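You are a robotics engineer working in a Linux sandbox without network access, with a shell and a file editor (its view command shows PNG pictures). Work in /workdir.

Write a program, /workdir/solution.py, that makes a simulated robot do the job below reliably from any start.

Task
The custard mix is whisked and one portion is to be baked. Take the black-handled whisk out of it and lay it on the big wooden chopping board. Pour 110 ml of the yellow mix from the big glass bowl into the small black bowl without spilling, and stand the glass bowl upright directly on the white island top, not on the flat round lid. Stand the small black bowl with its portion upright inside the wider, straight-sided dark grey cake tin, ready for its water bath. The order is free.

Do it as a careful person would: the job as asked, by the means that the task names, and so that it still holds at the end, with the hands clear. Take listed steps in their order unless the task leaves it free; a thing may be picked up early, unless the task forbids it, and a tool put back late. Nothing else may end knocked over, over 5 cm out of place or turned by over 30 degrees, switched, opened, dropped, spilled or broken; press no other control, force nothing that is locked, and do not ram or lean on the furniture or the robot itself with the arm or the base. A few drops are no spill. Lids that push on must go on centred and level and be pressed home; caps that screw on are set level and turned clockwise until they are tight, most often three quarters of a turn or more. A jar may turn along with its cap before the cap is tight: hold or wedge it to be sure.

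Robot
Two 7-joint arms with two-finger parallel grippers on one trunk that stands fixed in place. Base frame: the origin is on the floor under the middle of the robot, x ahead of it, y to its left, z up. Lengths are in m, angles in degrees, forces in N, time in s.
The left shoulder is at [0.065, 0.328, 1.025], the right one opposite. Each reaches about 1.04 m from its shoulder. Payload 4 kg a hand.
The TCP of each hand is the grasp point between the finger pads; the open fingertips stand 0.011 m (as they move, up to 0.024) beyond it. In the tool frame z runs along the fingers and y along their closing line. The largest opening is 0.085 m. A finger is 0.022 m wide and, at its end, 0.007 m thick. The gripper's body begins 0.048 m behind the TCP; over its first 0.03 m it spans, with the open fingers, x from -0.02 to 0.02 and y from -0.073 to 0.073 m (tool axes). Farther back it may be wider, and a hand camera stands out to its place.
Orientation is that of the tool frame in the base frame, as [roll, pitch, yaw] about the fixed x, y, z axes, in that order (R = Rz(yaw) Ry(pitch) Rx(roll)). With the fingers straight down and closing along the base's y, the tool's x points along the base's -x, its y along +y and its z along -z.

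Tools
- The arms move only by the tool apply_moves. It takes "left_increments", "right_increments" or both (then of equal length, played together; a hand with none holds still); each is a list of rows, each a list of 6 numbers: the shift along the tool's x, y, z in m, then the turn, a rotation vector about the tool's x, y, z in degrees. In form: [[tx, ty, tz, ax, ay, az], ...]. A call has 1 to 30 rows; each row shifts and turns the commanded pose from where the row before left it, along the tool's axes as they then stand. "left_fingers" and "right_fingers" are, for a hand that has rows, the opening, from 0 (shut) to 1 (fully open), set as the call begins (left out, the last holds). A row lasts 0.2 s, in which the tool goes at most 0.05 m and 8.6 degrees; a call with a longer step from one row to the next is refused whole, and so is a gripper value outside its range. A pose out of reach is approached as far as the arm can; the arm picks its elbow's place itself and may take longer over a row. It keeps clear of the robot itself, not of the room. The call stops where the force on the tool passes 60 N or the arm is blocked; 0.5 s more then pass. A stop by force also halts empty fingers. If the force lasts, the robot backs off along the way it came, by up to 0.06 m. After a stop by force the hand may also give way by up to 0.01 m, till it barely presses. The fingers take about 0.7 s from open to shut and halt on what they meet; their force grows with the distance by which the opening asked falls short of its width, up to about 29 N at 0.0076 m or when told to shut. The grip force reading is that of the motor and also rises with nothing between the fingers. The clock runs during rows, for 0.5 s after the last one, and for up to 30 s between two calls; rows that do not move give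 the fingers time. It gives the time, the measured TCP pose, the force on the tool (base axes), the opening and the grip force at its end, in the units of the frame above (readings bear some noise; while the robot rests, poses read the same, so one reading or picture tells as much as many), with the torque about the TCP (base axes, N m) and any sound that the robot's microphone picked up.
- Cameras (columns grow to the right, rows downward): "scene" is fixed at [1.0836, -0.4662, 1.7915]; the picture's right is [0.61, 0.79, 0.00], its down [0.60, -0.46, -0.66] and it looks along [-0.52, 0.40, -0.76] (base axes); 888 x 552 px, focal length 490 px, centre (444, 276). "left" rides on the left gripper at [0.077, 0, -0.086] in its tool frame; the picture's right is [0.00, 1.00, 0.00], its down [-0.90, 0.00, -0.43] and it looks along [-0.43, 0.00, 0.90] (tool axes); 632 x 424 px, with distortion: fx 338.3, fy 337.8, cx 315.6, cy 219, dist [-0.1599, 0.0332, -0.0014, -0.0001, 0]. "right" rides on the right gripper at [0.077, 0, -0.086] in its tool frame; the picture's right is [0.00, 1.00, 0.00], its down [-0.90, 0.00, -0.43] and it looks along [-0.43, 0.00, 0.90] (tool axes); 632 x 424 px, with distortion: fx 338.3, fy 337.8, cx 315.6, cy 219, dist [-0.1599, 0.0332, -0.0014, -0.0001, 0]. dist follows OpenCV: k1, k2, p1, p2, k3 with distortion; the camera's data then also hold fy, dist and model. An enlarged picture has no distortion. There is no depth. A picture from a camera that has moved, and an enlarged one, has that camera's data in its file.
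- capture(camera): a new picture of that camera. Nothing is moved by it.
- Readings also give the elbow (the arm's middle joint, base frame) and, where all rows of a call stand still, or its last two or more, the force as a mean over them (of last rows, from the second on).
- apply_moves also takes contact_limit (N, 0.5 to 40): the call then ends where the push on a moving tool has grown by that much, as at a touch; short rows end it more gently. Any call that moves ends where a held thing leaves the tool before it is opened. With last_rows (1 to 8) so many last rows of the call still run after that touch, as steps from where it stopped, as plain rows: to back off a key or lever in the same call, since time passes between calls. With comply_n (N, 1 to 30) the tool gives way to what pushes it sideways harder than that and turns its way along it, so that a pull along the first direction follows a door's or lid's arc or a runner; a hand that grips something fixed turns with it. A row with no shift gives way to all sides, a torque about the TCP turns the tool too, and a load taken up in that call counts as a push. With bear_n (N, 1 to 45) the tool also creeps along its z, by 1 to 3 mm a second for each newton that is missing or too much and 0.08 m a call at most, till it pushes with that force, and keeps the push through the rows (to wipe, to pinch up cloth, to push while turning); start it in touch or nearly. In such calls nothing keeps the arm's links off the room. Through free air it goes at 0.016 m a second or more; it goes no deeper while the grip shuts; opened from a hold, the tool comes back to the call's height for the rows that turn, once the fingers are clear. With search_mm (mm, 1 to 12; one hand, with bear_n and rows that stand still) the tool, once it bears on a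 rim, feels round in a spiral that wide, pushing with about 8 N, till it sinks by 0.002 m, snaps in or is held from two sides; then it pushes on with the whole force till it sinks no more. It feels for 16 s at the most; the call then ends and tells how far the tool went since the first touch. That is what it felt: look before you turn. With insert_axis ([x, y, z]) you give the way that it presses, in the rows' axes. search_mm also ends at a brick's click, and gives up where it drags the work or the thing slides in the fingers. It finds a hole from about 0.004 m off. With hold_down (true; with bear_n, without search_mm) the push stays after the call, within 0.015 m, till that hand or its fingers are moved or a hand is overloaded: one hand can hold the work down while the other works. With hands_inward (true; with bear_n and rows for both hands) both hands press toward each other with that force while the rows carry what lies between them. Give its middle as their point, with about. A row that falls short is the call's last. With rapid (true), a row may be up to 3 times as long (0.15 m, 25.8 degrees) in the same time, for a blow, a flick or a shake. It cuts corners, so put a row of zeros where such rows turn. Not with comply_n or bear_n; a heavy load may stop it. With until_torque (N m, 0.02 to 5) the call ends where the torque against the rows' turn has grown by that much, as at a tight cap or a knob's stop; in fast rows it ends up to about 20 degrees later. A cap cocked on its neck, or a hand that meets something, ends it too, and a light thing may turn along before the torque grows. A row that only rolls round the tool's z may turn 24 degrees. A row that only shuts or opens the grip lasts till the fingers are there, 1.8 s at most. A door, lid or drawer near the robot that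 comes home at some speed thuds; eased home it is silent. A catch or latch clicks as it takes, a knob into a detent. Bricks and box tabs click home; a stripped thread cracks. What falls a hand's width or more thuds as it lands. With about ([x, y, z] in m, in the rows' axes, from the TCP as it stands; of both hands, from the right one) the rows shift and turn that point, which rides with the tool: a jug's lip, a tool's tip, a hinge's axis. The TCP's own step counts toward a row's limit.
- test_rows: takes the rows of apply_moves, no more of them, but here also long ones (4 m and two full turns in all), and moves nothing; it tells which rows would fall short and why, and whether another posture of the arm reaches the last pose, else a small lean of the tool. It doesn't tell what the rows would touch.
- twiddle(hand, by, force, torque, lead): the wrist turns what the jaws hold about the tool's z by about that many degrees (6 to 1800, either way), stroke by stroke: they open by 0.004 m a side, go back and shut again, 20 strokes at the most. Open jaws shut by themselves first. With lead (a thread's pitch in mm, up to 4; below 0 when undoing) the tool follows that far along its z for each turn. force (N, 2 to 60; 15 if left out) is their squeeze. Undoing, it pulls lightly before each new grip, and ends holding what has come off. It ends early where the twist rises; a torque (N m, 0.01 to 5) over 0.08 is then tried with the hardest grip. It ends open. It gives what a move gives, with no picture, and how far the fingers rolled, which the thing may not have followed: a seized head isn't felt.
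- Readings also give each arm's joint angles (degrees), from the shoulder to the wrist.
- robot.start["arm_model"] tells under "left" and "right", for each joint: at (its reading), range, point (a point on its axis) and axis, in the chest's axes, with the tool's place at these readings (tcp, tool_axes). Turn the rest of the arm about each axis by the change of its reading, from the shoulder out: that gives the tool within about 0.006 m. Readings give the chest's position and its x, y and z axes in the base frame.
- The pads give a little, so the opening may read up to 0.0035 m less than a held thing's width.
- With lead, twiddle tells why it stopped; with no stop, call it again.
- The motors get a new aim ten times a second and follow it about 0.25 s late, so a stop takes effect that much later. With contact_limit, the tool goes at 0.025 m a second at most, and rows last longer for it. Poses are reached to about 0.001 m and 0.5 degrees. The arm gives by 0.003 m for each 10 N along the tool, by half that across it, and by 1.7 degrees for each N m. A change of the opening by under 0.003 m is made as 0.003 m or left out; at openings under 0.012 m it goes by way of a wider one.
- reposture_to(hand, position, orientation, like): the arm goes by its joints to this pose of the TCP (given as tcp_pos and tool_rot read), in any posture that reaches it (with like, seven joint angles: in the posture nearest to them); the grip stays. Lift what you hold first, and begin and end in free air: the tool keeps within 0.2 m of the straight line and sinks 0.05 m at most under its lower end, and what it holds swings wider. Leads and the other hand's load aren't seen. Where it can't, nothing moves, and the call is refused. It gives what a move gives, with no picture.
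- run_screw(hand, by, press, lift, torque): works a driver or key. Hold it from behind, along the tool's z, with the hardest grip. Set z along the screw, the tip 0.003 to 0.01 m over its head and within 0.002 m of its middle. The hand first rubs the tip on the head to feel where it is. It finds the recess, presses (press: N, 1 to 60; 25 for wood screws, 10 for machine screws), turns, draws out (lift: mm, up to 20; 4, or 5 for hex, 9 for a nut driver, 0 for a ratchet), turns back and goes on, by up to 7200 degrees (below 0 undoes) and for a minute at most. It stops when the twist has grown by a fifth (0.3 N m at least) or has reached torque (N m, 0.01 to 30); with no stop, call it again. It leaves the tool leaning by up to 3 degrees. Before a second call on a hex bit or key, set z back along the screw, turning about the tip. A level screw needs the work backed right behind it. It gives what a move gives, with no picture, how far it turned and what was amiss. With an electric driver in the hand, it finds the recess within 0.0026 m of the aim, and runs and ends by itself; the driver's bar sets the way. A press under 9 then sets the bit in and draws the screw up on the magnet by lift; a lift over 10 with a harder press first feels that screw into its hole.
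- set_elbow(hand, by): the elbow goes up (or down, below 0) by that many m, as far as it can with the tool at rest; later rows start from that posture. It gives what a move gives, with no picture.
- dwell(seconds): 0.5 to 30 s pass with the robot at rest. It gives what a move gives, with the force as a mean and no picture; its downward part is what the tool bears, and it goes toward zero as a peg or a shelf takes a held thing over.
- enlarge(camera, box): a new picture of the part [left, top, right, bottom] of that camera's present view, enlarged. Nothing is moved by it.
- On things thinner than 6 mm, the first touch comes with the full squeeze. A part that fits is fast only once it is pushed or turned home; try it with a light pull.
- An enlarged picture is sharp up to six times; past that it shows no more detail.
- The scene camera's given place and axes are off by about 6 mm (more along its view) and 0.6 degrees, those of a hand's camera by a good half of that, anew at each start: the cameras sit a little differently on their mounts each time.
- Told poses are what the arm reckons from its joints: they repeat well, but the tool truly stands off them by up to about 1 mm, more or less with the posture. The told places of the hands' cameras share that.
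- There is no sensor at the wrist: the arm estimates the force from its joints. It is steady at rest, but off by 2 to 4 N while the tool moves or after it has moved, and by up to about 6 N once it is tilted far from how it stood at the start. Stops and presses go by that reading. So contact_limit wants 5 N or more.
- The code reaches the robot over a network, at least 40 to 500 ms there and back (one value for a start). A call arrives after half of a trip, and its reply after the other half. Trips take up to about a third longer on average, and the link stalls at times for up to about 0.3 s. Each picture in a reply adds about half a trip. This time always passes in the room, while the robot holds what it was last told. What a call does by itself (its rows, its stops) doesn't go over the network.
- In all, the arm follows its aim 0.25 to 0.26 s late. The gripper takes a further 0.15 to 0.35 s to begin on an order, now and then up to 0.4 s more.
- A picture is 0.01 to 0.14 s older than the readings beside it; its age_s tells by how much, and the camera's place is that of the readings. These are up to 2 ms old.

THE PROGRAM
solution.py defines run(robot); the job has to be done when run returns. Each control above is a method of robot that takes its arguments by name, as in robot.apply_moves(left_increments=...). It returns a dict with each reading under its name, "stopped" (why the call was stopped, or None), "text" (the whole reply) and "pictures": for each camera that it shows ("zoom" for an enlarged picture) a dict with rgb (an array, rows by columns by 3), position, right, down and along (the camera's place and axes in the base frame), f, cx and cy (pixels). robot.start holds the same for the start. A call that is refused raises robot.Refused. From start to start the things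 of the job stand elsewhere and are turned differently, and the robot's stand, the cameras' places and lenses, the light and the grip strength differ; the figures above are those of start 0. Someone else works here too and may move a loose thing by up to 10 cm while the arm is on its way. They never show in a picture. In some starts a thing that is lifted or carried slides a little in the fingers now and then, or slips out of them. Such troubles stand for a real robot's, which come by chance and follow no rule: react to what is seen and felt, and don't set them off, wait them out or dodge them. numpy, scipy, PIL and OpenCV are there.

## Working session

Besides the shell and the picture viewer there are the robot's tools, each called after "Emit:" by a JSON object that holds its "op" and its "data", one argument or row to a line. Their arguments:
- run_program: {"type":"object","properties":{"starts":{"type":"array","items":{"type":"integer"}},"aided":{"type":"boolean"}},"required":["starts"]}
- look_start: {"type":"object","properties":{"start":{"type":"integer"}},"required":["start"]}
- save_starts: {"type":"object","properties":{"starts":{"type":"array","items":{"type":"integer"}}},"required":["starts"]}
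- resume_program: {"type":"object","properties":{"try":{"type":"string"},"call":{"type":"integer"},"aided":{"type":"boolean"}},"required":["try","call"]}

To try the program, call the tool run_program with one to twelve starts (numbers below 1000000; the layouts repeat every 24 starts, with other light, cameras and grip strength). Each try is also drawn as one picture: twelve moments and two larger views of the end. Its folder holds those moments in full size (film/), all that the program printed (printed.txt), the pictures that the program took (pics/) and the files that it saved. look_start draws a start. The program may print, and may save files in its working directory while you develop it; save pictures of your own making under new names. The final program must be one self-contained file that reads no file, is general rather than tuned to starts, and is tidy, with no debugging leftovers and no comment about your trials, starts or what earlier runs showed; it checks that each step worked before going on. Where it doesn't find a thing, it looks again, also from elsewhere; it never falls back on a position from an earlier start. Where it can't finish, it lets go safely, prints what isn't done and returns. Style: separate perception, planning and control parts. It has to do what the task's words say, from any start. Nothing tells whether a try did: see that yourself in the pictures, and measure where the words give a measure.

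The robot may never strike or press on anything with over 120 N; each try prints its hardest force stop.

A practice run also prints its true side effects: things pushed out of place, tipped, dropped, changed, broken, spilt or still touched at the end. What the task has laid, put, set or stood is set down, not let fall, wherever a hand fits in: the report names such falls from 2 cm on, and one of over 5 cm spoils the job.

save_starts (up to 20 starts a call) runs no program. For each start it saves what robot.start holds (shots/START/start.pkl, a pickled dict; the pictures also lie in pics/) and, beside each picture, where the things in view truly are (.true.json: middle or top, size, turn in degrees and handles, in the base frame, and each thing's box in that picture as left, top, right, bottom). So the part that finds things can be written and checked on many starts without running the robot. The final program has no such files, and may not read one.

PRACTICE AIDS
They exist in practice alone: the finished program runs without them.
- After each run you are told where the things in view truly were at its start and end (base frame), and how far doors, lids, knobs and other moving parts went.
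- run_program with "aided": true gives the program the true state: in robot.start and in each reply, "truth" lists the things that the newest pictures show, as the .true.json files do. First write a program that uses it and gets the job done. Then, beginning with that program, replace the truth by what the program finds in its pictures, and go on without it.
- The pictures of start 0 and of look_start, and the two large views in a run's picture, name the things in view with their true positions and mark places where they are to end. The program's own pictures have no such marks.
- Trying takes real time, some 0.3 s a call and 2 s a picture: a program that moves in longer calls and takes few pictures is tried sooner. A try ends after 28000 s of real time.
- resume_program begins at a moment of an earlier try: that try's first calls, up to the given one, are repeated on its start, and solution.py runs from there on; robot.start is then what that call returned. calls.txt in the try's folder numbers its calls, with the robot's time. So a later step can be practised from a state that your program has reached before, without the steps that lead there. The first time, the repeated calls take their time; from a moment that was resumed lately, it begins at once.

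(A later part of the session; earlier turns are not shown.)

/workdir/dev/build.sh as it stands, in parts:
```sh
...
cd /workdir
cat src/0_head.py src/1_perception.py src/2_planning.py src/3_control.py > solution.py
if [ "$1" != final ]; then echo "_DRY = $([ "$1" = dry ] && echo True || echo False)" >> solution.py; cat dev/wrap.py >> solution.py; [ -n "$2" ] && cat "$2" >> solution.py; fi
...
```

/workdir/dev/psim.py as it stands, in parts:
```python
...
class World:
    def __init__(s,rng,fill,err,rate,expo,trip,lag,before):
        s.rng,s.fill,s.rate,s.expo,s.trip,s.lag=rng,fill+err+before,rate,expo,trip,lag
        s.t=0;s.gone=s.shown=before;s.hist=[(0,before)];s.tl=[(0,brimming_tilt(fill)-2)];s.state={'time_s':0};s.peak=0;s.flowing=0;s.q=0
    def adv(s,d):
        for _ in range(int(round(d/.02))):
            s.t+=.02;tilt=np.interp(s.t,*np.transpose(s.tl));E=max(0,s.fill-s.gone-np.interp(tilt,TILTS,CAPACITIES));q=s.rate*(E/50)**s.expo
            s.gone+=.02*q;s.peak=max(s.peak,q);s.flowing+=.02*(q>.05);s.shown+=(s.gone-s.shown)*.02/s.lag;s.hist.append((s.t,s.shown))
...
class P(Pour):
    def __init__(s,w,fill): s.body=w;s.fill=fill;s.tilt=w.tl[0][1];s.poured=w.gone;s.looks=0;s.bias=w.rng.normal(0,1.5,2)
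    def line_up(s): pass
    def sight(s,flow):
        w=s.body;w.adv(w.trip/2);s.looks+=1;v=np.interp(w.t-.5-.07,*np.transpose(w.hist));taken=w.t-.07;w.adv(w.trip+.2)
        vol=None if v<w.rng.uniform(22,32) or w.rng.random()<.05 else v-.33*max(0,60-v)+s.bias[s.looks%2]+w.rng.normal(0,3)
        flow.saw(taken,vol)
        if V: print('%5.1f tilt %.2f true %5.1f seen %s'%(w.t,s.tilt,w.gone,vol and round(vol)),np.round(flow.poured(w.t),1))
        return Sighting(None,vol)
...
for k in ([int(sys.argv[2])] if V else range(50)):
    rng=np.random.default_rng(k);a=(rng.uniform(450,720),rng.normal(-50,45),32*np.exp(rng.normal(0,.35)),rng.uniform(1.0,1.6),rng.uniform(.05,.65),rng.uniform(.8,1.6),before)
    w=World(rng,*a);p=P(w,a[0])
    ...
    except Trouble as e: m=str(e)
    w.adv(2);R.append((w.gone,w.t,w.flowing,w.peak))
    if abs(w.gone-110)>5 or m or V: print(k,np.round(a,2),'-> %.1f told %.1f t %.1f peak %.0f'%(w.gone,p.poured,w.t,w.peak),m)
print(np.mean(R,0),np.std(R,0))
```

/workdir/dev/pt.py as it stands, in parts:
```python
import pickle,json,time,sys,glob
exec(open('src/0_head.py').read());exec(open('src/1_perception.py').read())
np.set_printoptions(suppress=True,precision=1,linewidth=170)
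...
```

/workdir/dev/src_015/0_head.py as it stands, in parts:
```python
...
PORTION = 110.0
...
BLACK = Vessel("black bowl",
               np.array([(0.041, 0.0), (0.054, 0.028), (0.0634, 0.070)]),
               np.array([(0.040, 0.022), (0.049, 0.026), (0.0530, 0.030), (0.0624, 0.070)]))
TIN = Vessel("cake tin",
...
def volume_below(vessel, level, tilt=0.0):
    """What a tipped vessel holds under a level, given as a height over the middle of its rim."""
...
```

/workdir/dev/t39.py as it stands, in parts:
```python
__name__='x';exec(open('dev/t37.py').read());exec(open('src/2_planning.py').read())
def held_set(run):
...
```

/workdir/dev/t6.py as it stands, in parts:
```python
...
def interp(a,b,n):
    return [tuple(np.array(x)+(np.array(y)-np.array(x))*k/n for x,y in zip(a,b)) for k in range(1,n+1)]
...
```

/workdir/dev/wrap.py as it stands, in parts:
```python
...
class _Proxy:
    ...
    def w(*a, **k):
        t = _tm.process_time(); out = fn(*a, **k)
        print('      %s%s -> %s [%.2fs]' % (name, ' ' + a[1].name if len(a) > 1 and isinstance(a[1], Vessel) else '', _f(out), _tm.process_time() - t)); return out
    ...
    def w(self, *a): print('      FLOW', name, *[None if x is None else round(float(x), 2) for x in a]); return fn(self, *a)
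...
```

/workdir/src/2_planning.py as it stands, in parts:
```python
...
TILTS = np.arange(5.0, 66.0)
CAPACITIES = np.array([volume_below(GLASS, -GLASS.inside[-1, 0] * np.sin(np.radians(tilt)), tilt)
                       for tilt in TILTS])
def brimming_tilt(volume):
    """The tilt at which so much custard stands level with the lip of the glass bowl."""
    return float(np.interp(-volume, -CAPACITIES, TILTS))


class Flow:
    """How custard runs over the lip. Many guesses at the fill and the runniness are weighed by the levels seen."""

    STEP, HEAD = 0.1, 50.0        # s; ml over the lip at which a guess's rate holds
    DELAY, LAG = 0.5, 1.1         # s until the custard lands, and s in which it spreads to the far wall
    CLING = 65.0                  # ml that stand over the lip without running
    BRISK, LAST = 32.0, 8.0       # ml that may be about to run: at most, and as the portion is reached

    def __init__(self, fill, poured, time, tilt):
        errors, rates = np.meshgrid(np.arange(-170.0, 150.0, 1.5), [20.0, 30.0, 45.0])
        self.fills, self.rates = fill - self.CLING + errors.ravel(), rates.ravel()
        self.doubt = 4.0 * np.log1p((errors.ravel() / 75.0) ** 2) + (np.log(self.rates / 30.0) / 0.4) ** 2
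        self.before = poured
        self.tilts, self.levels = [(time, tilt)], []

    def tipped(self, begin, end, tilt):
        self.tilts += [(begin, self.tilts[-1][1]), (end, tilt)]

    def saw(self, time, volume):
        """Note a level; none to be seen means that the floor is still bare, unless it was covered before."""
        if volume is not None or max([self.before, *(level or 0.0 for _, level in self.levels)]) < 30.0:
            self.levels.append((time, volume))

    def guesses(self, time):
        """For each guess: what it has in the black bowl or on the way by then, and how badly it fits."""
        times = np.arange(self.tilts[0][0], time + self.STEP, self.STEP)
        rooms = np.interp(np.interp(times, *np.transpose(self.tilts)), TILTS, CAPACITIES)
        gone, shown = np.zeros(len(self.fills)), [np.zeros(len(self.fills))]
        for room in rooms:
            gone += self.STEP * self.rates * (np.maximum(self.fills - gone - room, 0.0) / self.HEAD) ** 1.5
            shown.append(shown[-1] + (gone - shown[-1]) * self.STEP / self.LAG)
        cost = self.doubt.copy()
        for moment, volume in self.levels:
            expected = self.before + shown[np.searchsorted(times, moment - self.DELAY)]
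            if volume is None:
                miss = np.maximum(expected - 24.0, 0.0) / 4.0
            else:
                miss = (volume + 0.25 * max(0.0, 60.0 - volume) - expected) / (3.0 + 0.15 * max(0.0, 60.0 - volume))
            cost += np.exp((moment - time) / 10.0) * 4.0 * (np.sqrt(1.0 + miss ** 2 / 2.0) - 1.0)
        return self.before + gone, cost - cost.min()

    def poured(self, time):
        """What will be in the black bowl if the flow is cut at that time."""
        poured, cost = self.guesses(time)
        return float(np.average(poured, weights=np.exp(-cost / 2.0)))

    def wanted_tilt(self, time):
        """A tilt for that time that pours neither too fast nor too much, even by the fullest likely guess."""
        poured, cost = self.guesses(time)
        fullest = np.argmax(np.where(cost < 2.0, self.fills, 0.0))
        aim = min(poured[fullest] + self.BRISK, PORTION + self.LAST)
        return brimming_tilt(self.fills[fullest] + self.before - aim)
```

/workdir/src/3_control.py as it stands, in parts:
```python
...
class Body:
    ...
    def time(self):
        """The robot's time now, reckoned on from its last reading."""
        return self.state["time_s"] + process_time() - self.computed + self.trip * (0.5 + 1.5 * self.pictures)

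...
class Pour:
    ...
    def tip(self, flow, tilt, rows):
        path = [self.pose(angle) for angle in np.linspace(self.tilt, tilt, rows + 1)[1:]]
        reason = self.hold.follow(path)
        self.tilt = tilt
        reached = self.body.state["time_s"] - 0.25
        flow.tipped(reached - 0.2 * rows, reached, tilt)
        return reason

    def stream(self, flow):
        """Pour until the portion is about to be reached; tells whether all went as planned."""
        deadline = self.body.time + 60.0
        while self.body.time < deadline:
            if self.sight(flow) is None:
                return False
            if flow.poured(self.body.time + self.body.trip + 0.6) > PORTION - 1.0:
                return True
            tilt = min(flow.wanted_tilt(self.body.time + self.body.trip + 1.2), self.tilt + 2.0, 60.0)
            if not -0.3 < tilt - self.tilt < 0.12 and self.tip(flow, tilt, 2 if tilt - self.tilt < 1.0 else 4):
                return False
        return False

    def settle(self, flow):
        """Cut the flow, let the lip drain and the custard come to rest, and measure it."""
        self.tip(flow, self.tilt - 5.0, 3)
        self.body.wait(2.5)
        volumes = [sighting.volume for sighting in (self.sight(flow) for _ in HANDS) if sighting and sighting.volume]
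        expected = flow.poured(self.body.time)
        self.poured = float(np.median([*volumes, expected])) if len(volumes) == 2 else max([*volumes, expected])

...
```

```bash
cd /workdir; cat dev/pourlog.sh; for s in 24 27 29 31; do echo == $s; grep -E "FLOW|poured ->|RESULT" runs/016_start$s/log.txt | sed 's/ \[.*//; s/^ *//' | tr '\n' ';' | sed 's/FLOW //g; s/poured ->/P/g' ; echo; done; cat runs/016_start24/printed.txt | head -30; ls runs/016_start24 | grep -v pkl
```

```text
#!/bin/bash
awk '/pouring_heading/{n=NR} {a[NR]=$0} /RESULT poured/{for(i=n-3;i<=NR;i++) print a[i]}' runs/$1/log.txt | grep -v "fit_dark_rim\|capture\|enlarge" | sed 's/J\[[^]]*\]//g; s/custard_in_black_bowl/LEVEL/; s/mixing bowl//' | cut -c1-150
== 24
RESULT trouble at call 40 the glass bowl slipped from the fingers;__init__ 554.83 0.0 152.89 26.81;saw 153.1 None;P 0.254;tipped 154.05 154.85 28.8;saw 155.5 None;P 6.048;tipped 156.25 156.65 29.37;saw 157.3 None;P 8.209;tipped 158.15 158.55 29.94;saw 159.2 None;P 11.751;tipped 160.05 160.45 30.54;saw 161.08 None;P 17.327;tipped 161.85 162.25 30.97;saw 162.88 None;P 19.988;tipped 163.75 164.15 31.46;saw 164.77 None;P 22.077;tipped 165.65 166.05 31.96;saw 166.65 12.8;P 41.460;tipped 167.45 167.85 32.47;saw 168.5 31.4;P 60.693;tipped 169.35 169.75 32.98;saw 170.39 49.32;P 75.242;tipped 171.25 171.65 33.53;saw 172.26 56.21;P 84.858;tipped 173.15 173.55 33.87;saw 174.17 79.38;P 97.131;saw 174.83 84.8;P 99.317;saw 175.51 92.08;P 101.527;saw 176.15 90.25;P 101.919;saw 176.82 99.39;P 103.741;saw 177.46 99.39;P 104.821;saw 178.16 103.08;P 106.150;saw 178.78 104.92;P 107.272;saw 179.41 114.2;P 109.150;tipped 179.85 180.45 28.87;saw 184.35 117.94;saw 185.0 121.68;P 111.845;RESULT poured 117.9 fill 554.8289295565636 heading 0.0 tilt 28.9 trip 0.34 looks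 22;RESULT dump;
== 27
__init__ 678.02 0.0 141.7 23.83;saw 141.81 None;P 0.156;tipped 142.35 143.15 25.7;saw 143.61 None;P 5.452;tipped 144.75 145.15 26.16;saw 145.59 None;P 7.424;tipped 146.15 146.55 26.63;saw 147.0 None;P 10.596;tipped 147.65 148.05 27.07;saw 148.48 None;P 15.289;tipped 149.55 149.95 27.54;saw 150.41 None;P 18.847;tipped 150.95 151.35 27.86;saw 151.77 None;P 21.529;tipped 152.45 152.85 28.21;saw 153.28 11.52;P 39.140;tipped 154.05 154.45 28.58;saw 154.89 23.77;P 55.210;tipped 155.55 155.95 28.95;saw 156.38 40.97;P 68.697;tipped 157.05 157.45 29.33;saw 157.89 49.32;P 78.395;tipped 159.25 159.65 29.71;saw 160.1 70.41;P 90.806;tipped 160.75 161.15 29.83;saw 161.6 86.62;P 99.604;saw 161.97 86.62;P 100.473;saw 162.41 90.25;P 101.436;saw 162.79 88.42;P 101.688;saw 163.23 90.25;P 101.639;saw 163.67 90.25;P 101.360;saw 164.06 99.39;P 102.668;saw 164.52 97.57;P 103.181;saw 164.96 99.39;P 103.708;saw 165.38 99.39;P 103.954;saw 165.8 103.08;P 104.756;saw 166.24 106.78;P 105.992;saw 166.63 110.48;P 107.232;saw 167.0 110.48;P 108.419;saw 167.34 112.34;P 109.541;tipped 167.45 168.05 24.83;saw 171.8 117.94;saw 172.22 117.94;P 110.674;RESULT poured 117.9 fill 678.0182237407649 heading 0.0 tilt 24.8 trip 0.19 looks 29;RESULT dump;
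== 29
__init__ 667.92 0.0 128.6 24.06;saw 128.9 None;P 0.224;tipped 129.85 130.65 25.94;saw 131.51 None;P 6.373;tipped 132.55 132.95 26.5;saw 133.83 None;P 8.245;tipped 134.75 135.15 27.05;saw 136.02 None;P 12.934;tipped 136.95 137.35 27.62;saw 138.23 None;P 19.021;tipped 139.45 139.85 28.06;saw 140.7 None;P 20.666;tipped 141.65 142.05 28.55;saw 142.9 14.07;P 42.232;tipped 143.95 144.35 29.03;saw 145.19 37.73;P 65.803;tipped 146.15 146.55 29.53;saw 147.39 52.74;P 79.655;tipped 148.55 148.95 30.03;saw 149.79 79.38;P 100.083;saw 150.73 77.57;P 99.236;saw 151.72 95.73;P 103.413;saw 152.75 88.42;P 101.890;saw 153.74 103.08;P 105.096;saw 154.76 97.57;P 104.244;saw 155.77 108.63;P 107.088;saw 156.78 108.63;P 108.827;saw 157.69 117.94;P 111.223;tipped 157.55 158.15 25.03;saw 162.45 116.06;saw 163.37 121.68;P 113.673;RESULT poured 116.1 fill 667.9215214712223 heading 0.0 tilt 25.0 trip 0.55 looks 20;RESULT dump;
== 31
__init__ 522.22 0.0 122.95 27.67;saw 123.13 None;P 0.300;tipped 124.15 124.95 29.67;saw 125.63 None;P 6.234;tipped 126.55 126.95 30.3;saw 127.63 None;P 8.552;tipped 128.65 129.05 30.93;saw 129.73 None;P 12.649;tipped 130.75 131.15 31.59;saw 131.82 None;P 18.293;tipped 132.75 133.15 32.08;saw 133.81 None;P 20.889;tipped 134.85 135.25 32.63;saw 135.93 14.07;P 42.113;tipped 137.05 137.45 33.2;saw 138.1 37.73;P 65.240;tipped 139.05 139.45 33.79;saw 140.1 52.74;P 79.509;tipped 141.15 141.55 34.39;saw 142.19 77.57;P 98.822;saw 143.03 82.98;P 101.144;saw 143.87 95.73;P 104.471;saw 144.67 93.89;P 105.036;saw 145.48 104.92;P 107.666;saw 146.37 104.92;P 109.157;tipped 147.05 147.65 29.39;saw 151.69 117.94;saw 152.47 116.06;P 112.377;RESULT poured 116.1 fill 522.2246782858759 heading 0.0 tilt 29.4 trip 0.46 looks 17;RESULT dump;
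RESULT trouble at call 40 the glass bowl slipped from the fingers
RESULT poured 117.9 fill 554.8289295565636 heading 0.0 tilt 28.9 trip 0.34 looks 22
RESULT dump [0.33, 0.35, 1.16] 180 -80
Stopped: row 1 steps farther than a row can; nothing moved.
Not done: the black bowl does not stand in the cake tin

calls.txt
film
film.png
log.txt
pics
printed.txt
solution.py
```

```bash
cd /workdir; cat > dev/t60.py <<'E'
import re,sys
for f in('0_head','1_perception','2_planning'): exec(open(f'src/{f}.py').read())
TRUE=dict(zip(range(24,36),[120,112,115,122,111,123,123,116,119,119,118,116]))
D=[]
for s,tr in TRUE.items():
    L=[l.split()[1:] for l in open(f'runs/016_start{s}/log.txt') if 'FLOW' in l]
    ev=[(l[0],[None if x=='None' else float(x) for x in l[1:]]) for l in L]
    D.append((s,tr+1,ev))
def cal(v): return None if v is None else v+3.7*min(1,v/25)
def sim(ev,err,rate,expo,lag,delay):
    fill,before,t0,tilt0=ev[0][1]; tl=[(t0,tilt0)]
    for n,a in ev:
        if n=='tipped': tl+=[(a[0],tl[-1][1]),(a[1],a[2])]
    ts=np.arange(t0,ev[-1][1][0]+1,.05); rooms=np.interp(np.interp(ts,*np.transpose(tl)),TILTS,CAPACITIES)
    g=sh=0;G=[];S=[]
    for r in rooms:
        g+=.05*rate*(max(fill+err-g-r,0)/50)**expo; sh+=(g-sh)*.05/lag;G.append(g);S.append(sh)
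    return ts,np.array(G),np.array(S)
def res(p,show=False):
    rate,expo,lag,delay,low=p[:5]; R=[]
    for k,(s,tr,ev) in enumerate(D):
        ts,G,S=sim(ev,p[5+2*k]*30-65,rate*np.exp(p[6+2*k]*.25),expo,lag,delay)
        r=[]
        for n,a in ev:
            if n=='saw' and a[1] is not None:
                v=cal(a[1]); r.append((v+low*max(0,60-v)-np.interp(a[0]-delay,ts,S))/(3+.15*max(0,60-v)))
        r+=[(tr-G[-1])/1.5,p[5+2*k]*.3,p[6+2*k]]
        if show: print(s,'err %.0f rate %.1f'%(p[5+2*k]*30-65,rate*np.exp(p[6+2*k]*.25)),'final %.1f true %d'%(G[-1],tr),np.round(r[:-3],1))
        R+=r
    return np.array(R)
if __name__=='__main__':
    np.set_printoptions(linewidth=200,suppress=True)
    f=least_squares(res,[20,1.5,1.1,.5,.25]+[0,0]*len(D),bounds=([1,.8,.1,0,-1]+[-9,-9]*len(D),[200,3.5,5,3,1]+[9,9]*len(D)),loss='soft_l1',max_nfev=40)
    print(f.x[:5],f.cost);res(f.x,True);np.save('dev/flowfit.npy',f.x)
E
time python3 dev/t60.py
```

```text
[11.86344105  0.80000022  1.11139327  0.6968485   0.26260356] 101.74357268979281
24 err -75 rate 9.9 final 121.3 true 121 [-0.1  0.3  0.4 -2.5  0.2  0.3  1.1 -1.   0.6 -0.7 -0.6 -1.   1.2  0.1  1.4]
25 err -61 rate 17.0 final 114.1 true 113 [-0.   0.2 -0.3  1.4 -1.   0.2 -0.3  1.  -0.6 -0.4  0.7  1.3 -0.5 -0.4 -1.5  1.3  0.4  0.6  0. ]
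26 err -75 rate 17.9 final 116.6 true 116 [ 0.7  0.3  1.   0.1  0.6 -0.2  0.2  0.2  1.3  0.6  1.7 -0.2  1.  -0.8 -0.2 -1.9 -0.7 -1.7 -2.2 -0.   0.8 -0.7  1.7 -0.1]
27 err -67 rate 9.0 final 122.0 true 123 [ 0.3  0.3  0.9 -0.1  0.5  2.1  1.2  1.4 -0.1 -0.5 -1.5  0.8 -0.7 -0.9 -1.6 -1.1 -0.5  0.2 -0.2 -0.  -0.1 -0.1]
28 err -73 rate 21.9 final 112.7 true 112 [ 0.6 -0.2  0.1 -0.1 -1.6 -0.6 -2.4 -2.   1.5  1.   1.7  0.6  1.2  0.1  0.2 -0.9  0.5  0.   1.6 -0.1 -0.7]
29 err -65 rate 8.8 final 123.2 true 124 [-0.2  0.3 -0.7  2.  -1.   2.7 -2.   1.  -2.5 -0.2 -1.4  0.8 -1.1  0.7]
30 err -64 rate 10.6 final 124.2 true 124 [ 0.5 -0.4  0.  -1.6  0.1  0.5  1.9  0.5  1.4 -0.3  1.5 -2.7 -0.5 -1.4 -2.1 -0.2  1.7  0.4]
31 err -62 rate 12.7 final 118.2 true 117 [-0.5 -0.4 -1.8  0.3 -0.2  1.8 -0.7  1.3 -0.2  1.2  0.5]
32 err -59 rate 12.1 final 119.7 true 120 [ 0.4 -0.3 -0.5 -1.4 -0.5 -1.2  0.3  0.9 -0.9  1.7  0.1  1.   0.1 -0.6]
33 err -49 rate 10.8 final 120.3 true 120 [-1.  -0.7 -1.7 -2.  -0.7  1.  -0.  -0.4  0.6  0.5  0.6  1.1  0.5]
34 err -71 rate 11.1 final 118.4 true 119 [-0.  -0.6 -0.5  0.1 -2.1  2.  -1.8  1.7 -0.9  2.7 -1.7  1.2 -2.5  0.5 -1.9  1.8 -1.8  2.  -2.1  1.1 -3.   1.5 -2.   1.9 -1.3  1.1]
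35 err -77 rate 12.6 final 117.6 true 117 [ 0.3  0.2  0.4  0.9 -1.7  0.5 -1.5 -0.5  1.   2.1  0.2  1.4 -0.4 -0.4 -1.5  1.  -0.2  1.1 -0.7  0.  -1.5 -0.1  0.2  0.8]
real	0m4.358s
user	0m4.508s
sys	0m0.036s
```

```bash
cd /workdir; cat > dev/t61.py <<'E'
exec(open('dev/t60.py').read().split("if __name__")[0])
np.set_printoptions(linewidth=200,suppress=True,precision=2)
for expo in (.3,.5,.8,1.0,1.25,1.5):
    def r(q): return res(np.insert(q,1,expo))
    f=least_squares(r,[15,1.1,.5,.25]+[0,0]*len(D),bounds=([1,.1,0,-1]+[-9,-9]*len(D),[200,5,3,1]+[9,9]*len(D)),loss='soft_l1',max_nfev=60)
    print(expo,f.x[:4],'%.1f'%f.cost,'err',(f.x[4::2]*30-65).round(),'rate',(f.x[0]*np.exp(f.x[5::2]*.25)).round())
for s,tr,ev in D:
    print(s,tr,' '.join('%.1f:%s'%(a[0]-ev[0][1][2],round(cal(a[1]))) if n=='saw' else '[%.1f %.2f]'%(a[1]-ev[0][1][2],a[2]) for n,a in ev[1:] if a[1] is not None))
E
time python3 dev/t61.py
```

```text
0.3 [10.39  1.8   0.11  0.31] 101.8 err [-83. -62. -81. -76. -76. -72. -70. -69. -70. -58. -82. -87.] rate [ 9. 12. 14.  8. 14.  8.  9. 10. 11. 10. 11. 12.]
0.5 [11.64  1.51  0.32  0.28] 100.9 err [-82. -62. -80. -74. -76. -70. -69. -68. -67. -56. -78. -85.] rate [10. 14. 16.  9. 18.  9. 10. 12. 12. 11. 11. 13.]
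0.8 [11.87  1.11  0.7   0.26] 101.7 err [-75. -61. -75. -67. -73. -65. -64. -62. -59. -49. -71. -77.] rate [10. 17. 18.  9. 22.  9. 11. 13. 12. 11. 11. 13.]
1.0 [11.06  0.98  0.8   0.26] 102.8 err [-70. -59. -70. -61. -69. -61. -60. -58. -53. -43. -65. -70.] rate [ 9. 18. 17.  8. 21.  8. 10. 12. 11. 10. 10. 11.]
1.25 [9.69 0.91 0.85 0.27] 104.0 err [-64. -56. -64. -55. -62. -55. -55. -51. -46. -37. -59. -63.] rate [ 8. 18. 15.  7. 19.  8.  9. 10.  9.  9.  9. 10.]
1.5 [8.08 0.86 0.88 0.27] 105.2 err [-57. -51. -56. -49. -54. -50. -49. -44. -39. -30. -52. -56.] rate [ 7. 16. 12.  6. 14.  7.  8.  9.  8.  7.  7.  8.]
24 121 [2.0 28.80] [3.8 29.37] [5.7 29.94] [7.6 30.54] [9.4 30.97] [11.3 31.46] [13.2 31.96] 13.8:15 [15.0 32.47] 15.6:35 [16.9 32.98] 17.5:53 [18.8 33.53] 19.4:60 [20.7 33.87] 21.3:83 21.9:88 22.6:96 23.3:94 23.9:103 24.6:103 25.3:107 25.9:109 26.5:118 [27.6 28.87] 31.5:122 32.1:125
25 113 [1.6 27.54] [3.1 28.06] [4.7 28.57] [6.2 29.08] [7.8 29.61] [9.4 29.97] 9.9:16 [10.9 30.39] 11.4:37 [12.5 30.80] 13.0:53 [14.0 31.22] 14.5:74 14.9:71 [16.0 31.37] 16.5:88 16.9:90 17.4:98 17.8:96 18.3:99 18.7:105 19.1:109 19.5:105 20.0:107 20.4:105 20.9:114 21.3:112 [22.4 26.37] 26.1:116 26.5:114
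26 116 [1.7 30.58] [2.8 31.13] [3.9 31.64] [5.0 32.16] [6.9 32.69] [8.8 33.08] [9.9 33.57] 10.2:15 [11.0 34.00] 11.3:21 [12.1 34.44] 12.4:38 [13.3 34.87] 13.6:46 [14.4 35.34] 14.7:62 [15.7 35.59] 16.0:72 16.2:76 [16.9 35.77] 17.2:85 17.4:90 17.6:90 17.9:96 18.2:92 18.4:98 18.7:94 18.9:98 19.2:94 19.5:99 19.7:98 20.0:98 [19.9 36.06] 20.2:105 20.4:109 20.7:105 [21.8 31.06] 25.2:122 25.4:116
27 123 [1.5 25.70] [3.5 26.16] [4.9 26.63] [6.4 27.07] [8.2 27.54] [9.7 27.86] [11.2 28.21] 11.6:13 [12.8 28.58] 13.2:27 [14.2 28.95] 14.7:45 [15.8 29.33] 16.2:53 [18.0 29.71] 18.4:74 [19.5 29.83] 19.9:90 20.3:90 20.7:94 21.1:92 21.5:94 22.0:94 22.4:103 22.8:101 23.3:103 23.7:103 24.1:107 24.5:110 24.9:114 25.3:114 25.6:116 [26.4 24.83] 30.1:122 30.5:122
28 112 [1.2 28.62] [2.4 29.11] [3.5 29.57] [4.6 30.03] [5.8 30.51] [6.9 30.79] [8.0 31.13] 8.3:13 [9.1 31.49] 9.4:16 [10.3 31.85] 10.6:35 [11.4 32.22] 11.7:48 [12.6 32.60] 12.9:58 [13.8 32.93] 14.1:74 14.3:71 14.5:74 [15.2 33.08] 15.5:94 15.7:94 15.9:98 16.0:96 16.2:99 16.5:98 16.7:99 16.8:98 17.0:103 17.2:103 17.4:109 [18.2 28.08] 21.6:112 21.8:110
29 124 [2.1 25.94] [4.3 26.50] [6.6 27.05] [8.8 27.62] [11.2 28.06] [13.5 28.55] 14.3:16 [15.8 29.03] 16.6:41 [18.0 29.53] 18.8:56 [20.3 30.03] 21.2:83 22.1:81 23.1:99 24.2:92 25.1:107 26.2:101 27.2:112 28.2:112 29.1:122 [29.6 25.03] 33.8:120 34.8:125
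30 124 [1.8 30.20] [3.6 30.81] [5.4 31.40] [7.3 32.01] [9.1 32.47] [10.9 32.97] 11.4:13 [12.7 33.50] 13.2:16 [14.5 34.04] 15.6:45 [16.9 34.68] 17.4:55 [18.7 35.27] 19.2:76 19.7:81 20.3:90 20.9:90 21.5:98 22.0:96 22.6:105 23.1:96 23.7:105 24.2:105 24.8:105 [26.7 35.41] 27.2:118 [28.6 30.41] 32.5:129 33.0:125
31 117 [2.0 29.67] [4.0 30.30] [6.1 30.93] [8.2 31.59] [10.2 32.08] [12.3 32.63] 13.0:16 [14.5 33.20] 15.1:41 [16.5 33.79] 17.1:56 [18.6 34.39] 19.2:81 20.1:87 20.9:99 21.7:98 22.5:109 23.4:109 [24.7 29.39] 28.7:122 29.5:120
32 120 [1.6 26.92] [3.0 27.42] [4.5 27.89] [6.0 28.38] [7.5 28.88] [9.0 29.21] 9.5:13 [10.4 29.77] 10.9:19 [12.0 30.11] 12.5:38 [13.4 30.50] 13.9:51 [14.9 30.90] 15.4:72 15.8:74 [16.8 31.03] 17.3:92 17.7:98 18.2:96 18.6:107 19.0:105 19.5:110 [20.6 26.03] 24.3:120 24.7:118
33 120 [2.0 28.06] [3.8 28.62] [5.6 29.17] [7.5 29.74] [9.3 30.16] [11.3 30.63] 12.0:15 [13.2 31.11] 13.9:41 [15.1 31.60] 15.8:60 [17.0 32.08] 17.6:74 18.3:83 19.0:94 19.6:96 20.3:99 21.0:107 21.6:110 22.3:114 [23.1 27.08] 27.2:124 27.8:122
34 119 [1.3 27.15] [2.5 27.60] [3.7 28.03] [4.8 28.48] [6.4 28.91] [7.7 29.22] [8.9 29.57] [10.3 29.92] 10.7:13 [11.5 30.29] 11.8:18 [12.6 30.66] 12.9:32 [13.8 31.00] 14.1:51 [15.2 31.38] 15.5:58 [17.1 31.67] 17.4:88 17.7:79 17.9:92 18.2:87 18.5:99 18.8:88 19.0:99 19.3:90 19.6:101 19.8:96 20.1:109 20.3:99 20.5:112 20.8:101 21.0:112 21.2:101 21.5:116 21.7:107 22.0:120 [21.8 26.67] 25.2:114 25.4:122
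35 117 [1.2 26.32] [2.5 26.80] [3.6 27.25] [4.8 27.70] [5.9 28.16] [7.1 28.44] [8.3 28.78] [9.4 29.13] 9.7:13 [10.6 29.45] 10.9:24 [11.8 29.79] 12.1:40 [12.9 30.13] 13.2:55 [14.1 30.48] 14.4:58 [15.2 30.62] 15.5:76 15.7:72 16.0:78 [16.8 30.75] 17.0:92 17.3:98 17.5:94 17.8:99 18.0:96 18.2:98 18.4:96 18.7:105 18.9:103 19.2:109 19.5:105 19.7:109 19.9:105 20.1:110 [20.4 25.75] 23.8:118 24.0:120
real	0m20.200s
user	0m20.345s
sys	0m0.048s
```

```bash
cd /workdir; cp -r src dev/src_016; python3 - <<'E'
import re
p='src/0_head.py'; s=open(p).read()
s=s.replace("np.array([(0.040, 0.022), (0.049, 0.026)","np.array([(0.040, 0.0214), (0.049, 0.026)")
open(p,'w').write(s)
p='src/2_planning.py'; s=open(p).read()
old=s[s.index('    STEP, HEAD = 0.1'):s.index('        self.before = poured')]
new='''    STEP = 0.1                    # s
    DELAY, LAG = 0.8, 1.0         # s until the custard lands, and s in which it spreads to the far wall
    RATE = 0.23                   # share of what stands over the lip that runs in a second
    CLING = 61.0                  # ml that stand over the lip without running
    BRISK, LAST = 38.0, 20.0      # ml that may be about to run: at most, and as the portion is reached

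    def __init__(self, fill, poured, time, tilt):
        errors, factors = (grid.ravel() for grid in np.meshgrid(np.arange(-170.0, 150.0, 1.5), [-1, -0.5, 0, 0.5, 1]))
        self.fills, self.rates = fill - self.CLING + errors, self.RATE * 2.0 ** factors
        self.doubt = 4.0 * np.log1p((errors / 75.0) ** 2) + (factors / 0.5) ** 2
'''
s=s.replace(old,new)
s=s.replace("gone += self.STEP * self.rates * (np.maximum(self.fills - gone - room, 0.0) / self.HEAD) ** 1.5","gone += self.STEP * self.rates * np.maximum(self.fills - gone - room, 0.0)")
open(p,'w').write(s)
E
cat > dev/t62.py <<'E'
exec(open('dev/t60.py').read().split("if __name__")[0])
import time
np.set_printoptions(linewidth=200,suppress=True,precision=2)
print(volume_below(BLACK,-.03))
for mem in (10,):
  E=[]
  for s,tr,ev in D:
    f=Flow(*ev[0][1]); out=[]
    cut=[a for n,a in ev if n=='tipped'][-1]; tilt=ev[0][1][3]
    for n,a in ev[1:]:
        if n=='tipped':
            if a is cut: E.append(f.poured(a[0]+.1)-tr); out.append('CUT %.1f/%d'%(E[-1]+tr,tr))
            else: out.append('%.2f/%.2f'%(f.wanted_tilt(a[1]+.3)-tilt,a[2]-tilt))
            f.tipped(*a); tilt=a[2]
        else: f.saw(a[0],cal(a[1]))
    t=time.process_time(); out.append('end %.1f'%f.poured(a[0])); dt=time.process_time()-t
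    print(s,*out,'%.3f'%dt)
  print(np.mean(E),np.std(E))
E
python3 dev/t62.py
```

```text
153.93499716483308
24 2.04/1.99 0.47/0.57 0.36/0.57 0.30/0.60 0.30/0.43 0.10/0.49 0.15/0.50 0.10/0.51 0.08/0.51 0.06/0.55 0.04/0.34 CUT 119.9/121 end 122.0 0.004
25 1.98/1.93 0.40/0.52 0.27/0.51 0.17/0.51 0.17/0.53 -0.11/0.36 -0.08/0.42 -0.10/0.41 -0.13/0.42 -0.29/0.15 CUT 118.3/113 end 116.1 0.003
26 2.12/2.00 0.44/0.55 0.23/0.51 0.09/0.52 0.20/0.53 0.36/0.39 0.06/0.49 -0.10/0.43 -0.17/0.44 -0.23/0.43 -0.28/0.47 -0.30/0.25 -0.44/0.18 -0.57/0.29 CUT 118.7/116 end 119.0 0.003
27 1.92/1.87 0.44/0.46 0.28/0.47 0.18/0.44 0.24/0.47 -0.05/0.32 -0.01/0.35 0.01/0.37 -0.01/0.37 -0.04/0.38 0.05/0.38 -0.19/0.12 CUT 119.5/123 end 120.6 0.003
28 2.03/1.97 0.37/0.49 0.19/0.46 0.07/0.46 0.01/0.48 -0.00/0.28 -0.20/0.34 -0.22/0.36 -0.20/0.36 -0.24/0.37 -0.26/0.38 -0.28/0.33 -0.42/0.15 CUT 117.3/112 end 114.7 0.002
29 1.93/1.88 0.48/0.56 0.36/0.55 0.34/0.57 0.14/0.44 0.20/0.49 0.17/0.48 0.13/0.50 0.14/0.50 CUT 120.8/124 end 121.8 0.004
30 2.11/2.00 0.53/0.61 0.38/0.59 0.33/0.61 0.35/0.46 0.12/0.50 0.10/0.53 0.10/0.54 0.18/0.64 0.07/0.59 0.16/0.14 CUT 121.0/124 end 125.6 0.005
31 2.07/2.00 0.52/0.63 0.42/0.63 0.37/0.66 0.38/0.49 0.17/0.55 0.17/0.57 0.11/0.59 0.11/0.60 CUT 118.3/117 end 119.9 0.005
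32 1.96/1.91 0.39/0.50 0.25/0.47 0.18/0.49 0.15/0.50 -0.12/0.33 -0.09/0.56 -0.18/0.34 -0.15/0.39 -0.14/0.40 -0.34/0.13 CUT 119.8/120 end 119.1 0.004
33 2.01/1.96 0.47/0.56 0.33/0.55 0.28/0.57 0.29/0.42 0.12/0.47 0.10/0.48 0.05/0.49 0.03/0.48 CUT 119.2/120 end 120.9 0.004
34 1.97/1.92 0.35/0.45 0.20/0.43 0.09/0.45 0.10/0.43 0.14/0.31 -0.08/0.35 -0.03/0.35 -0.07/0.37 -0.13/0.37 -0.17/0.34 -0.16/0.38 -0.11/0.29 CUT 117.4/119 end 117.4 0.004
35 1.94/1.89 0.36/0.48 0.16/0.45 0.05/0.45 -0.05/0.46 -0.05/0.28 -0.23/0.34 -0.18/0.35 -0.22/0.32 -0.20/0.34 -0.24/0.34 -0.27/0.35 -0.30/0.14 -0.38/0.13 CUT 117.0/117 end 117.9 0.004
0.09158425300309858 2.8926711264555047
```

```bash
cd /workdir; python3 - <<'E'
p='dev/psim.py'; s=open(p).read()
s=s.replace("brimming_tilt(fill)-2","brimming_tilt(fill)-1")
s=s.replace("s.body=w;s.fill=fill;","s.body=w;s.hold=type('H',(),{'fill':fill});").replace("w.rng.normal(0,1.5,2)","w.rng.normal(0,2.3,2)")
s=s.replace("w.t-.5-.07","w.t-.8-.07").replace("w.adv(w.trip+.2)","w.adv(w.trip+.1)").replace("v<w.rng.uniform(22,32) or w.rng.random()<.05","v<w.rng.uniform(20,28) or w.rng.random()<.03").replace("v-.33*max","v-.33*max").replace("w.rng.normal(0,3)","w.rng.normal(0,2.5)")
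s=s.replace("rng.normal(-50,45),32*np.exp(rng.normal(0,.35)),rng.uniform(1.0,1.6),rng.uniform(.05,.65),rng.uniform(.8,1.6)","rng.normal(-64,SD),12*np.exp(rng.normal(0,.35)),rng.uniform(.6,1.3),rng.uniform(.05,.65),rng.uniform(.8,1.3)")
s=s.replace("V=len","import os;SD=float(os.environ.get('SD',15));exec(os.environ.get('X',''))\nV=len")
s=s.replace("R.append((w.gone,w.t,w.flowing,w.peak))","R.append((w.gone,w.t,w.flowing,w.peak,p.poured-w.gone))").replace("abs(w.gone-110)>5","abs(w.gone-110)>7")
open(p,'w').write(s)
E
for x in "Flow.BRISK,Flow.LAST=48,24" "Flow.BRISK,Flow.LAST=44,18"; do echo $x; X=$x python3 dev/psim.py 0; X=$x SD=45 python3 dev/psim.py 0;  X=$x python3 dev/psim.py 80; done
```

```text
Flow.BRISK,Flow.LAST=48,24
6 [595.3  -37.35   4.91   0.86   0.64   1.12   0.  ] -> 118.4 told 122.3 t 36.0 peak 7 
21 [ 6.609e+02 -4.134e+01  6.420e+00  6.600e-01  4.300e-01  1.290e+00
  0.000e+00] -> 124.5 told 119.2 t 32.8 peak 8 
[109.86239903  30.272       18.446        9.97003959  -0.13446996] [3.49069433 3.450695   2.0772607  1.7543276  2.36212009]
6 [595.3   15.94   4.91   0.86   0.64   1.12   0.  ] -> 121.1 told 121.9 t 29.7 peak 8 
21 [6.609e+02 3.980e+00 6.420e+00 6.600e-01 4.300e-01 1.290e+00 0.000e+00] -> 121.1 told 114.6 t 26.6 peak 9 
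34 [ 4.5109e+02 -1.2060e+02  2.9540e+01  1.0600e+00  3.4000e-01  1.1900e+00
  0.0000e+00] -> 102.6 told 106.9 t 34.0 peak 14 
46 [ 6.9451e+02 -9.1900e+00  1.0910e+01  1.0400e+00  6.1000e-01  8.4000e-01
  0.0000e+00] -> 117.8 told 118.9 t 28.5 peak 11 
[110.72801274  30.6516      18.002       10.41985613  -0.18856383] [3.91149494 5.80055458 2.36519175 2.07233892 2.38166706]
27 [ 6.3839e+02 -5.2350e+01  1.6820e+01  8.3000e-01  6.1000e-01  1.1900e+00
  8.0000e+01] -> 124.4 told 127.3 t 23.7 peak 9 
[110.59792063  20.7028       7.5176       7.12567932   0.33449339] [3.7012127  4.23693665 1.60575784 1.90665025 2.26060845]
Flow.BRISK,Flow.LAST=44,18
21 [ 6.609e+02 -4.134e+01  6.420e+00  6.600e-01  4.300e-01  1.290e+00
  0.000e+00] -> 119.0 told 114.3 t 33.6 peak 7 
[1.10500517e+02 3.36872000e+01 2.13664000e+01 9.14393387e+00
 1.03288424e-01] [3.44265505 4.30747585 2.13334082 1.54794297 2.35915506]
18 [ 557.81 -114.85   15.19    0.66    0.63    1.08    0.  ] -> 118.2 told 116.3 t 59.9 peak 10 
21 [6.609e+02 3.980e+00 6.420e+00 6.600e-01 4.300e-01 1.290e+00 0.000e+00] -> 121.6 told 115.2 t 28.1 peak 8 
37 [ 6.4012e+02 -8.4630e+01  7.5800e+00  1.0900e+00  2.4000e-01  1.0300e+00
  0.0000e+00] -> 118.6 told 114.0 t 36.2 peak 8 
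47 [ 6.5029e+02 -5.9610e+01  6.1700e+00  6.7000e-01  6.3000e-01  9.6000e-01
  0.0000e+00] -> 117.1 told 113.9 t 39.2 peak 7 
[110.9147461   34.1672      20.4492       9.55531178  -0.23041666] [3.94601776 7.57507994 2.65585906 1.89864701 2.17479065]
6 [595.3  -37.35   4.91   0.86   0.64   1.12  80.  ] -> 102.3 told 106.3 t 23.5 peak 3 
27 [ 6.3839e+02 -5.2350e+01  1.6820e+01  8.3000e-01  6.1000e-01  1.1900e+00
  8.0000e+01] -> 118.1 told 121.0 t 23.7 peak 7 
[1.10118115e+02 2.21352000e+01 8.77160000e+00 6.30065592e+00
 4.55579128e-02] [3.24412563 3.63594183 2.07815722 1.75473846 2.12334702]
```

```bash
cd /workdir; python3 - <<'E'
p='src/3_control.py'; s=open(p).read()
old=s[s.index("            if flow.poured(self.body.time + self.body.trip + 0.6) > PORTION - 1.0:"):s.index("    def settle(self, flow):")]
new='''            soon = self.body.time + self.body.trip + 0.6
            if flow.poured(soon) > PORTION - 1.0:
                return True
            step = min(flow.wanted_tilt(soon + 0.6) - self.tilt, 2.0, 60.0 - self.tilt)
            time_to_tip = flow.poured(soon + self.body.trip + 1.2) < PORTION - 1.0
            if time_to_tip and not -0.3 < step < 0.12 and self.tip(flow, self.tilt + step, 2 if step < 1.0 else 4):
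                return False
        return False

'''
s=s.replace(old,new); open(p,'w').write(s)
p='src/2_planning.py'; s=open(p).read()
s=s.replace("BRISK, LAST = 38.0, 20.0","BRISK, LAST = 48.0, 23.0"); open(p,'w').write(s)
E
python3 dev/psim.py 0; SD=45 python3 dev/psim.py 0;  python3 dev/psim.py 80; python3 dev/psim.py 100; python3 dev/psim.py 0 6
```

```text
21 [ 6.609e+02 -4.134e+01  6.420e+00  6.600e-01  4.300e-01  1.290e+00
  0.000e+00] -> 120.9 told 116.2 t 32.2 peak 8 
[109.61895125  30.5928      18.5736       9.96146318  -0.4234235 ] [3.04704792 3.98476852 2.04077413 1.76215118 2.13881246]
6 [595.3   15.94   4.91   0.86   0.64   1.12   0.  ] -> 120.7 told 121.5 t 29.7 peak 8 
20 [ 5.2562e+02 -9.8300e+00  1.9570e+01  9.7000e-01  3.0000e-01  8.4000e-01
  0.0000e+00] -> 117.1 told 113.7 t 34.0 peak 16 
21 [6.609e+02 3.980e+00 6.420e+00 6.600e-01 4.300e-01 1.290e+00 0.000e+00] -> 120.8 told 114.3 t 26.6 peak 9 
34 [ 4.5109e+02 -1.2060e+02  2.9540e+01  1.0600e+00  3.4000e-01  1.1900e+00
  0.0000e+00] -> 102.0 told 107.9 t 34.6 peak 14 
46 [ 6.9451e+02 -9.1900e+00  1.0910e+01  1.0400e+00  6.1000e-01  8.4000e-01
  0.0000e+00] -> 117.0 told 118.1 t 28.5 peak 11 
[1.10125278e+02 3.06912000e+01 1.80688000e+01 1.04190725e+01
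 2.82641967e-02] [3.96707399 5.55212415 2.40142678 2.07299798 2.61858314]
12 [ 5.1772e+02 -4.8310e+01  1.5560e+01  7.3000e-01  2.6000e-01  9.2000e-01
  8.0000e+01] -> 117.2 told 118.6 t 16.5 peak 8 
23 [ 6.3736e+02 -6.0740e+01  1.1760e+01  6.8000e-01  4.4000e-01  1.2300e+00
  8.0000e+01] -> 102.0 told 107.0 t 18.3 peak 6 
27 [ 6.3839e+02 -5.2350e+01  1.6820e+01  8.3000e-01  6.1000e-01  1.1900e+00
  8.0000e+01] -> 123.4 told 126.3 t 23.7 peak 9 
[1.10302381e+02 2.06292000e+01 7.61800000e+00 7.02353136e+00
 8.22449223e-02] [3.96144001 3.50498664 1.61135595 1.90167944 2.48201906]
0 [ 6.2198e+02 -6.5980e+01  1.5020e+01  6.1000e-01  5.4000e-01  1.2600e+00
  1.0000e+02] -> 119.3 told 120.9 t 27.8 peak 7 
3 [ 4.7313e+02 -1.0233e+02  1.3890e+01  1.0100e+00  1.1000e-01  1.0200e+00
  1.0000e+02] -> 118.1 told 115.0 t 24.9 peak 5 
4 [ 7.0463e+02 -6.6620e+01  2.1480e+01  6.6000e-01  4.1000e-01  9.9000e-01
  1.0000e+02] -> 120.9 told 118.7 t 24.0 peak 9 
5 [ 6.6735e+02 -8.3870e+01  1.1000e+01  8.0000e-01  8.0000e-02  9.9000e-01
  1.0000e+02] -> 118.3 told 114.0 t 21.2 peak 4 
11 [ 4.8471e+02 -4.3600e+01  1.8420e+01  6.2000e-01  1.4000e-01  1.2600e+00
  1.0000e+02] -> 117.6 told 119.0 t 14.5 peak 7 
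12 [ 5.1772e+02 -4.8310e+01  1.5560e+01  7.3000e-01  2.6000e-01  9.2000e-01
  1.0000e+02] -> 121.0 told 120.4 t 18.4 peak 5 
17 [ 6.7817e+02 -5.8920e+01  9.9300e+00  8.6000e-01  1.8000e-01  9.9000e-01
  1.0000e+02] -> 117.1 told 114.1 t 19.2 peak 4 
19 [ 5.635e+02 -4.909e+01  1.388e+01  6.400e-01  2.400e-01  1.160e+00
  1.000e+02] -> 120.0 told 118.8 t 17.7 peak 5 
20 [ 5.2562e+02 -4.5940e+01  1.9570e+01  9.7000e-01  3.0000e-01  8.4000e-01
  1.0000e+02] -> 127.2 told 124.1 t 19.1 peak 7 
21 [ 6.609e+02 -4.134e+01  6.420e+00  6.600e-01  4.300e-01  1.290e+00
  1.000e+02] -> 118.5 told 115.2 t 21.1 peak 3 
23 [ 6.3736e+02 -6.0740e+01  1.1760e+01  6.8000e-01  4.4000e-01  1.2300e+00
  1.0000e+02] -> 117.5 told 119.1 t 34.3 peak 6 
26 [ 5.8273e+02 -1.0928e+02  1.7970e+01  1.1000e+00  5.4000e-01  1.0700e+00
  1.0000e+02] -> 118.9 told 117.1 t 36.2 peak 5 
27 [ 6.3839e+02 -5.2350e+01  1.6820e+01  8.3000e-01  6.1000e-01  1.1900e+00
  1.0000e+02] -> 117.8 told 119.6 t 24.2 peak 6 
28 [ 6.800e+02 -6.203e+01  1.107e+01  6.200e-01  8.000e-02  9.600e-01
  1.000e+02] -> 117.7 told 116.4 t 18.0 peak 6 
37 [ 6.4012e+02 -7.0880e+01  7.5800e+00  1.0900e+00  2.4000e-01  1.0300e+00
  1.0000e+02] -> 120.8 told 116.6 t 23.9 peak 4 
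38 [ 5.8116e+02 -6.1930e+01  1.3190e+01  6.3000e-01  5.5000e-01  1.0500e+00
  1.0000e+02] -> 128.8 told 128.6 t 26.2 peak 6 
44 [ 4.8309e+02 -6.2470e+01  1.3450e+01  1.2800e+00  1.5000e-01  1.2300e+00
  1.0000e+02] -> 117.8 told 111.6 t 20.2 peak 5 
49 [ 5.4797e+02 -4.3260e+01  1.3050e+01  1.0400e+00  4.4000e-01  8.1000e-01
  1.0000e+02] -> 120.0 told 118.6 t 20.6 peak 5 
[115.44552126  24.656        6.6696       4.23224493  -0.21306282] [4.34413038 5.95870724 1.55429336 1.40278665 2.21004845]
  1.1 tilt 25.80 true   0.0 seen None 0.1
  4.1 tilt 27.80 true   1.0 seen None 4.4
  6.7 tilt 28.64 true   7.3 seen None 10.1
  9.3 tilt 29.35 true  17.8 seen None 15.4
 11.9 tilt 30.10 true  31.8 seen None 21.4
 14.5 tilt 30.58 true  47.1 seen 24 48.8
 17.1 tilt 31.15 true  63.0 seen 45 67.9
 19.7 tilt 31.75 true  79.4 seen 65 85.1
 22.3 tilt 31.94 true  94.4 seen 82 98.4
 23.3 tilt 31.94 true  99.7 seen 87 101.4
 24.4 tilt 31.94 true 104.6 seen 94 104.2
 25.4 tilt 31.94 true 109.0 seen 99 106.9
 31.4 tilt 26.94 true 111.5 seen 114 110.9
 32.4 tilt 26.94 true 111.5 seen 113 111.9
6 [595.3  -37.35   4.91   0.86   0.64   1.12   0.  ] -> 111.5 told 113.4 t 34.4 peak 7 
[111.53327509  34.44        23.76         6.95910232   1.89773368] [0. 0. 0. 0. 0.]
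```

```bash
cd /workdir; grep -n -A22 "^ 39 " runs/016_start24/log.txt | sed 's/J\[[^]]*\]//g' | cut -c1-330
```

```text
76: 39   94.0 apply_ l n5 [0.6499, 0.1424, 0.9898] F[-5, -3, 2] w0.0070  r n5 [0.651, -0.0673, 0.99] F[1, 1, 1] w0.0074   
77-      TRUTH glass mixing bowl [0.647, 0.039, 0.96] 0
78- 40   98.7 apply_ l n18 [0.6527, 0.1495, 1.0734] F[-1, -1, -13] w0.0137  r n18 [0.6523, -0.0678, 1.0852] F[-1, 2, -1] w0.0000  ['stopped in row 17 (right hand): the held thing left the tool; the commanded pose is now the measured one'] STOP stopped in row 17 (right hand): the held thing left the tool; the commanded pose is no
79-      TRUTH glass mixing bowl [0.638, 0.07, 0.998] 26
80-RESULT trouble at call 40 the glass bowl slipped from the fingers
81- 41  103.2 apply_ l n30 [0.6523, 0.1476, 1.0294] F[-1, -2, -8] w0.0094  r n30 [0.6523, -0.0631, 1.0056] F[-2, 0, 0] w0.0000  ["stopped in row 13 (left hand): the force on the tool changed by as much as was asked; the commanded pose now lies on the row's line, as far along as the tool got"] STOP stopped in row 13 (left hand): 
82-      TRUTH glass mixing bowl [0.645, 0.055, 0.97] 16
83-      TRUTH bowl lid [0.633, 0.033, 0.915] 0
84- 42  105.5 apply_ l n23 [0.6521, 0.1482, 1.0179] F[-1, -1, -6] w0.0082  r n23 [0.6544, -0.0648, 1.013] F[0, 0, 1] w0.0000  ["stopped in row 5 (left hand): the force on the tool changed by as much as was asked; the commanded pose now lies on the row's line, as far along as the tool got"] STOP stopped in row 5 (left hand): the 
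85-      TRUTH glass mixing bowl [0.646, 0.051, 0.967] 10
86-      sink -> 0.031 [0.13s]
87- 43  108.2 apply_ l n5 [0.652, 0.1469, 1.019] F[-2, -2, 2] w0.0382  r n5 [0.6527, -0.062, 1.0132] F[0, 4, 2] w0.0386   
88-      TRUTH glass mixing bowl [0.65, 0.046, 0.966] 10
89-      TRUTH bowl lid [0.632, 0.031, 0.915] 0
90- 44  111.0 apply_ l n6 [0.6534, 0.1627, 1.0663] F[-3, 0, 2] w0.0382  r n6 [0.6545, -0.0803, 1.0646] F[-2, 1, -1] w0.0378   
91-      TRUTH glass mixing bowl [0.65, 0.04, 0.96] 0
92- 45  114.2 apply_ l n12 [0.3794, 0.3822, 1.1893] F[-2, -1, 2] w0.0382   
93- 46  117.5 apply_ r n12 [0.3795, -0.2597, 1.1913] F[0, 2, 0] w0.0378   
94- 47  120.9 apply_ r n8 [0.5404, 0.0073, 1.1492] F[0, 1, -2] w0.0000   
95- 48        capture right  
96-      spot_custard -> ([0.65  0.035 0.95 ], 0.805) [0.05s]
97-      fit_glass_rim -> (P[0.648 0.04  1.004] r[0. 0. 0.], 1.115) [0.03s]
98-      glass_heading -> 0.000 [0.01s]
```

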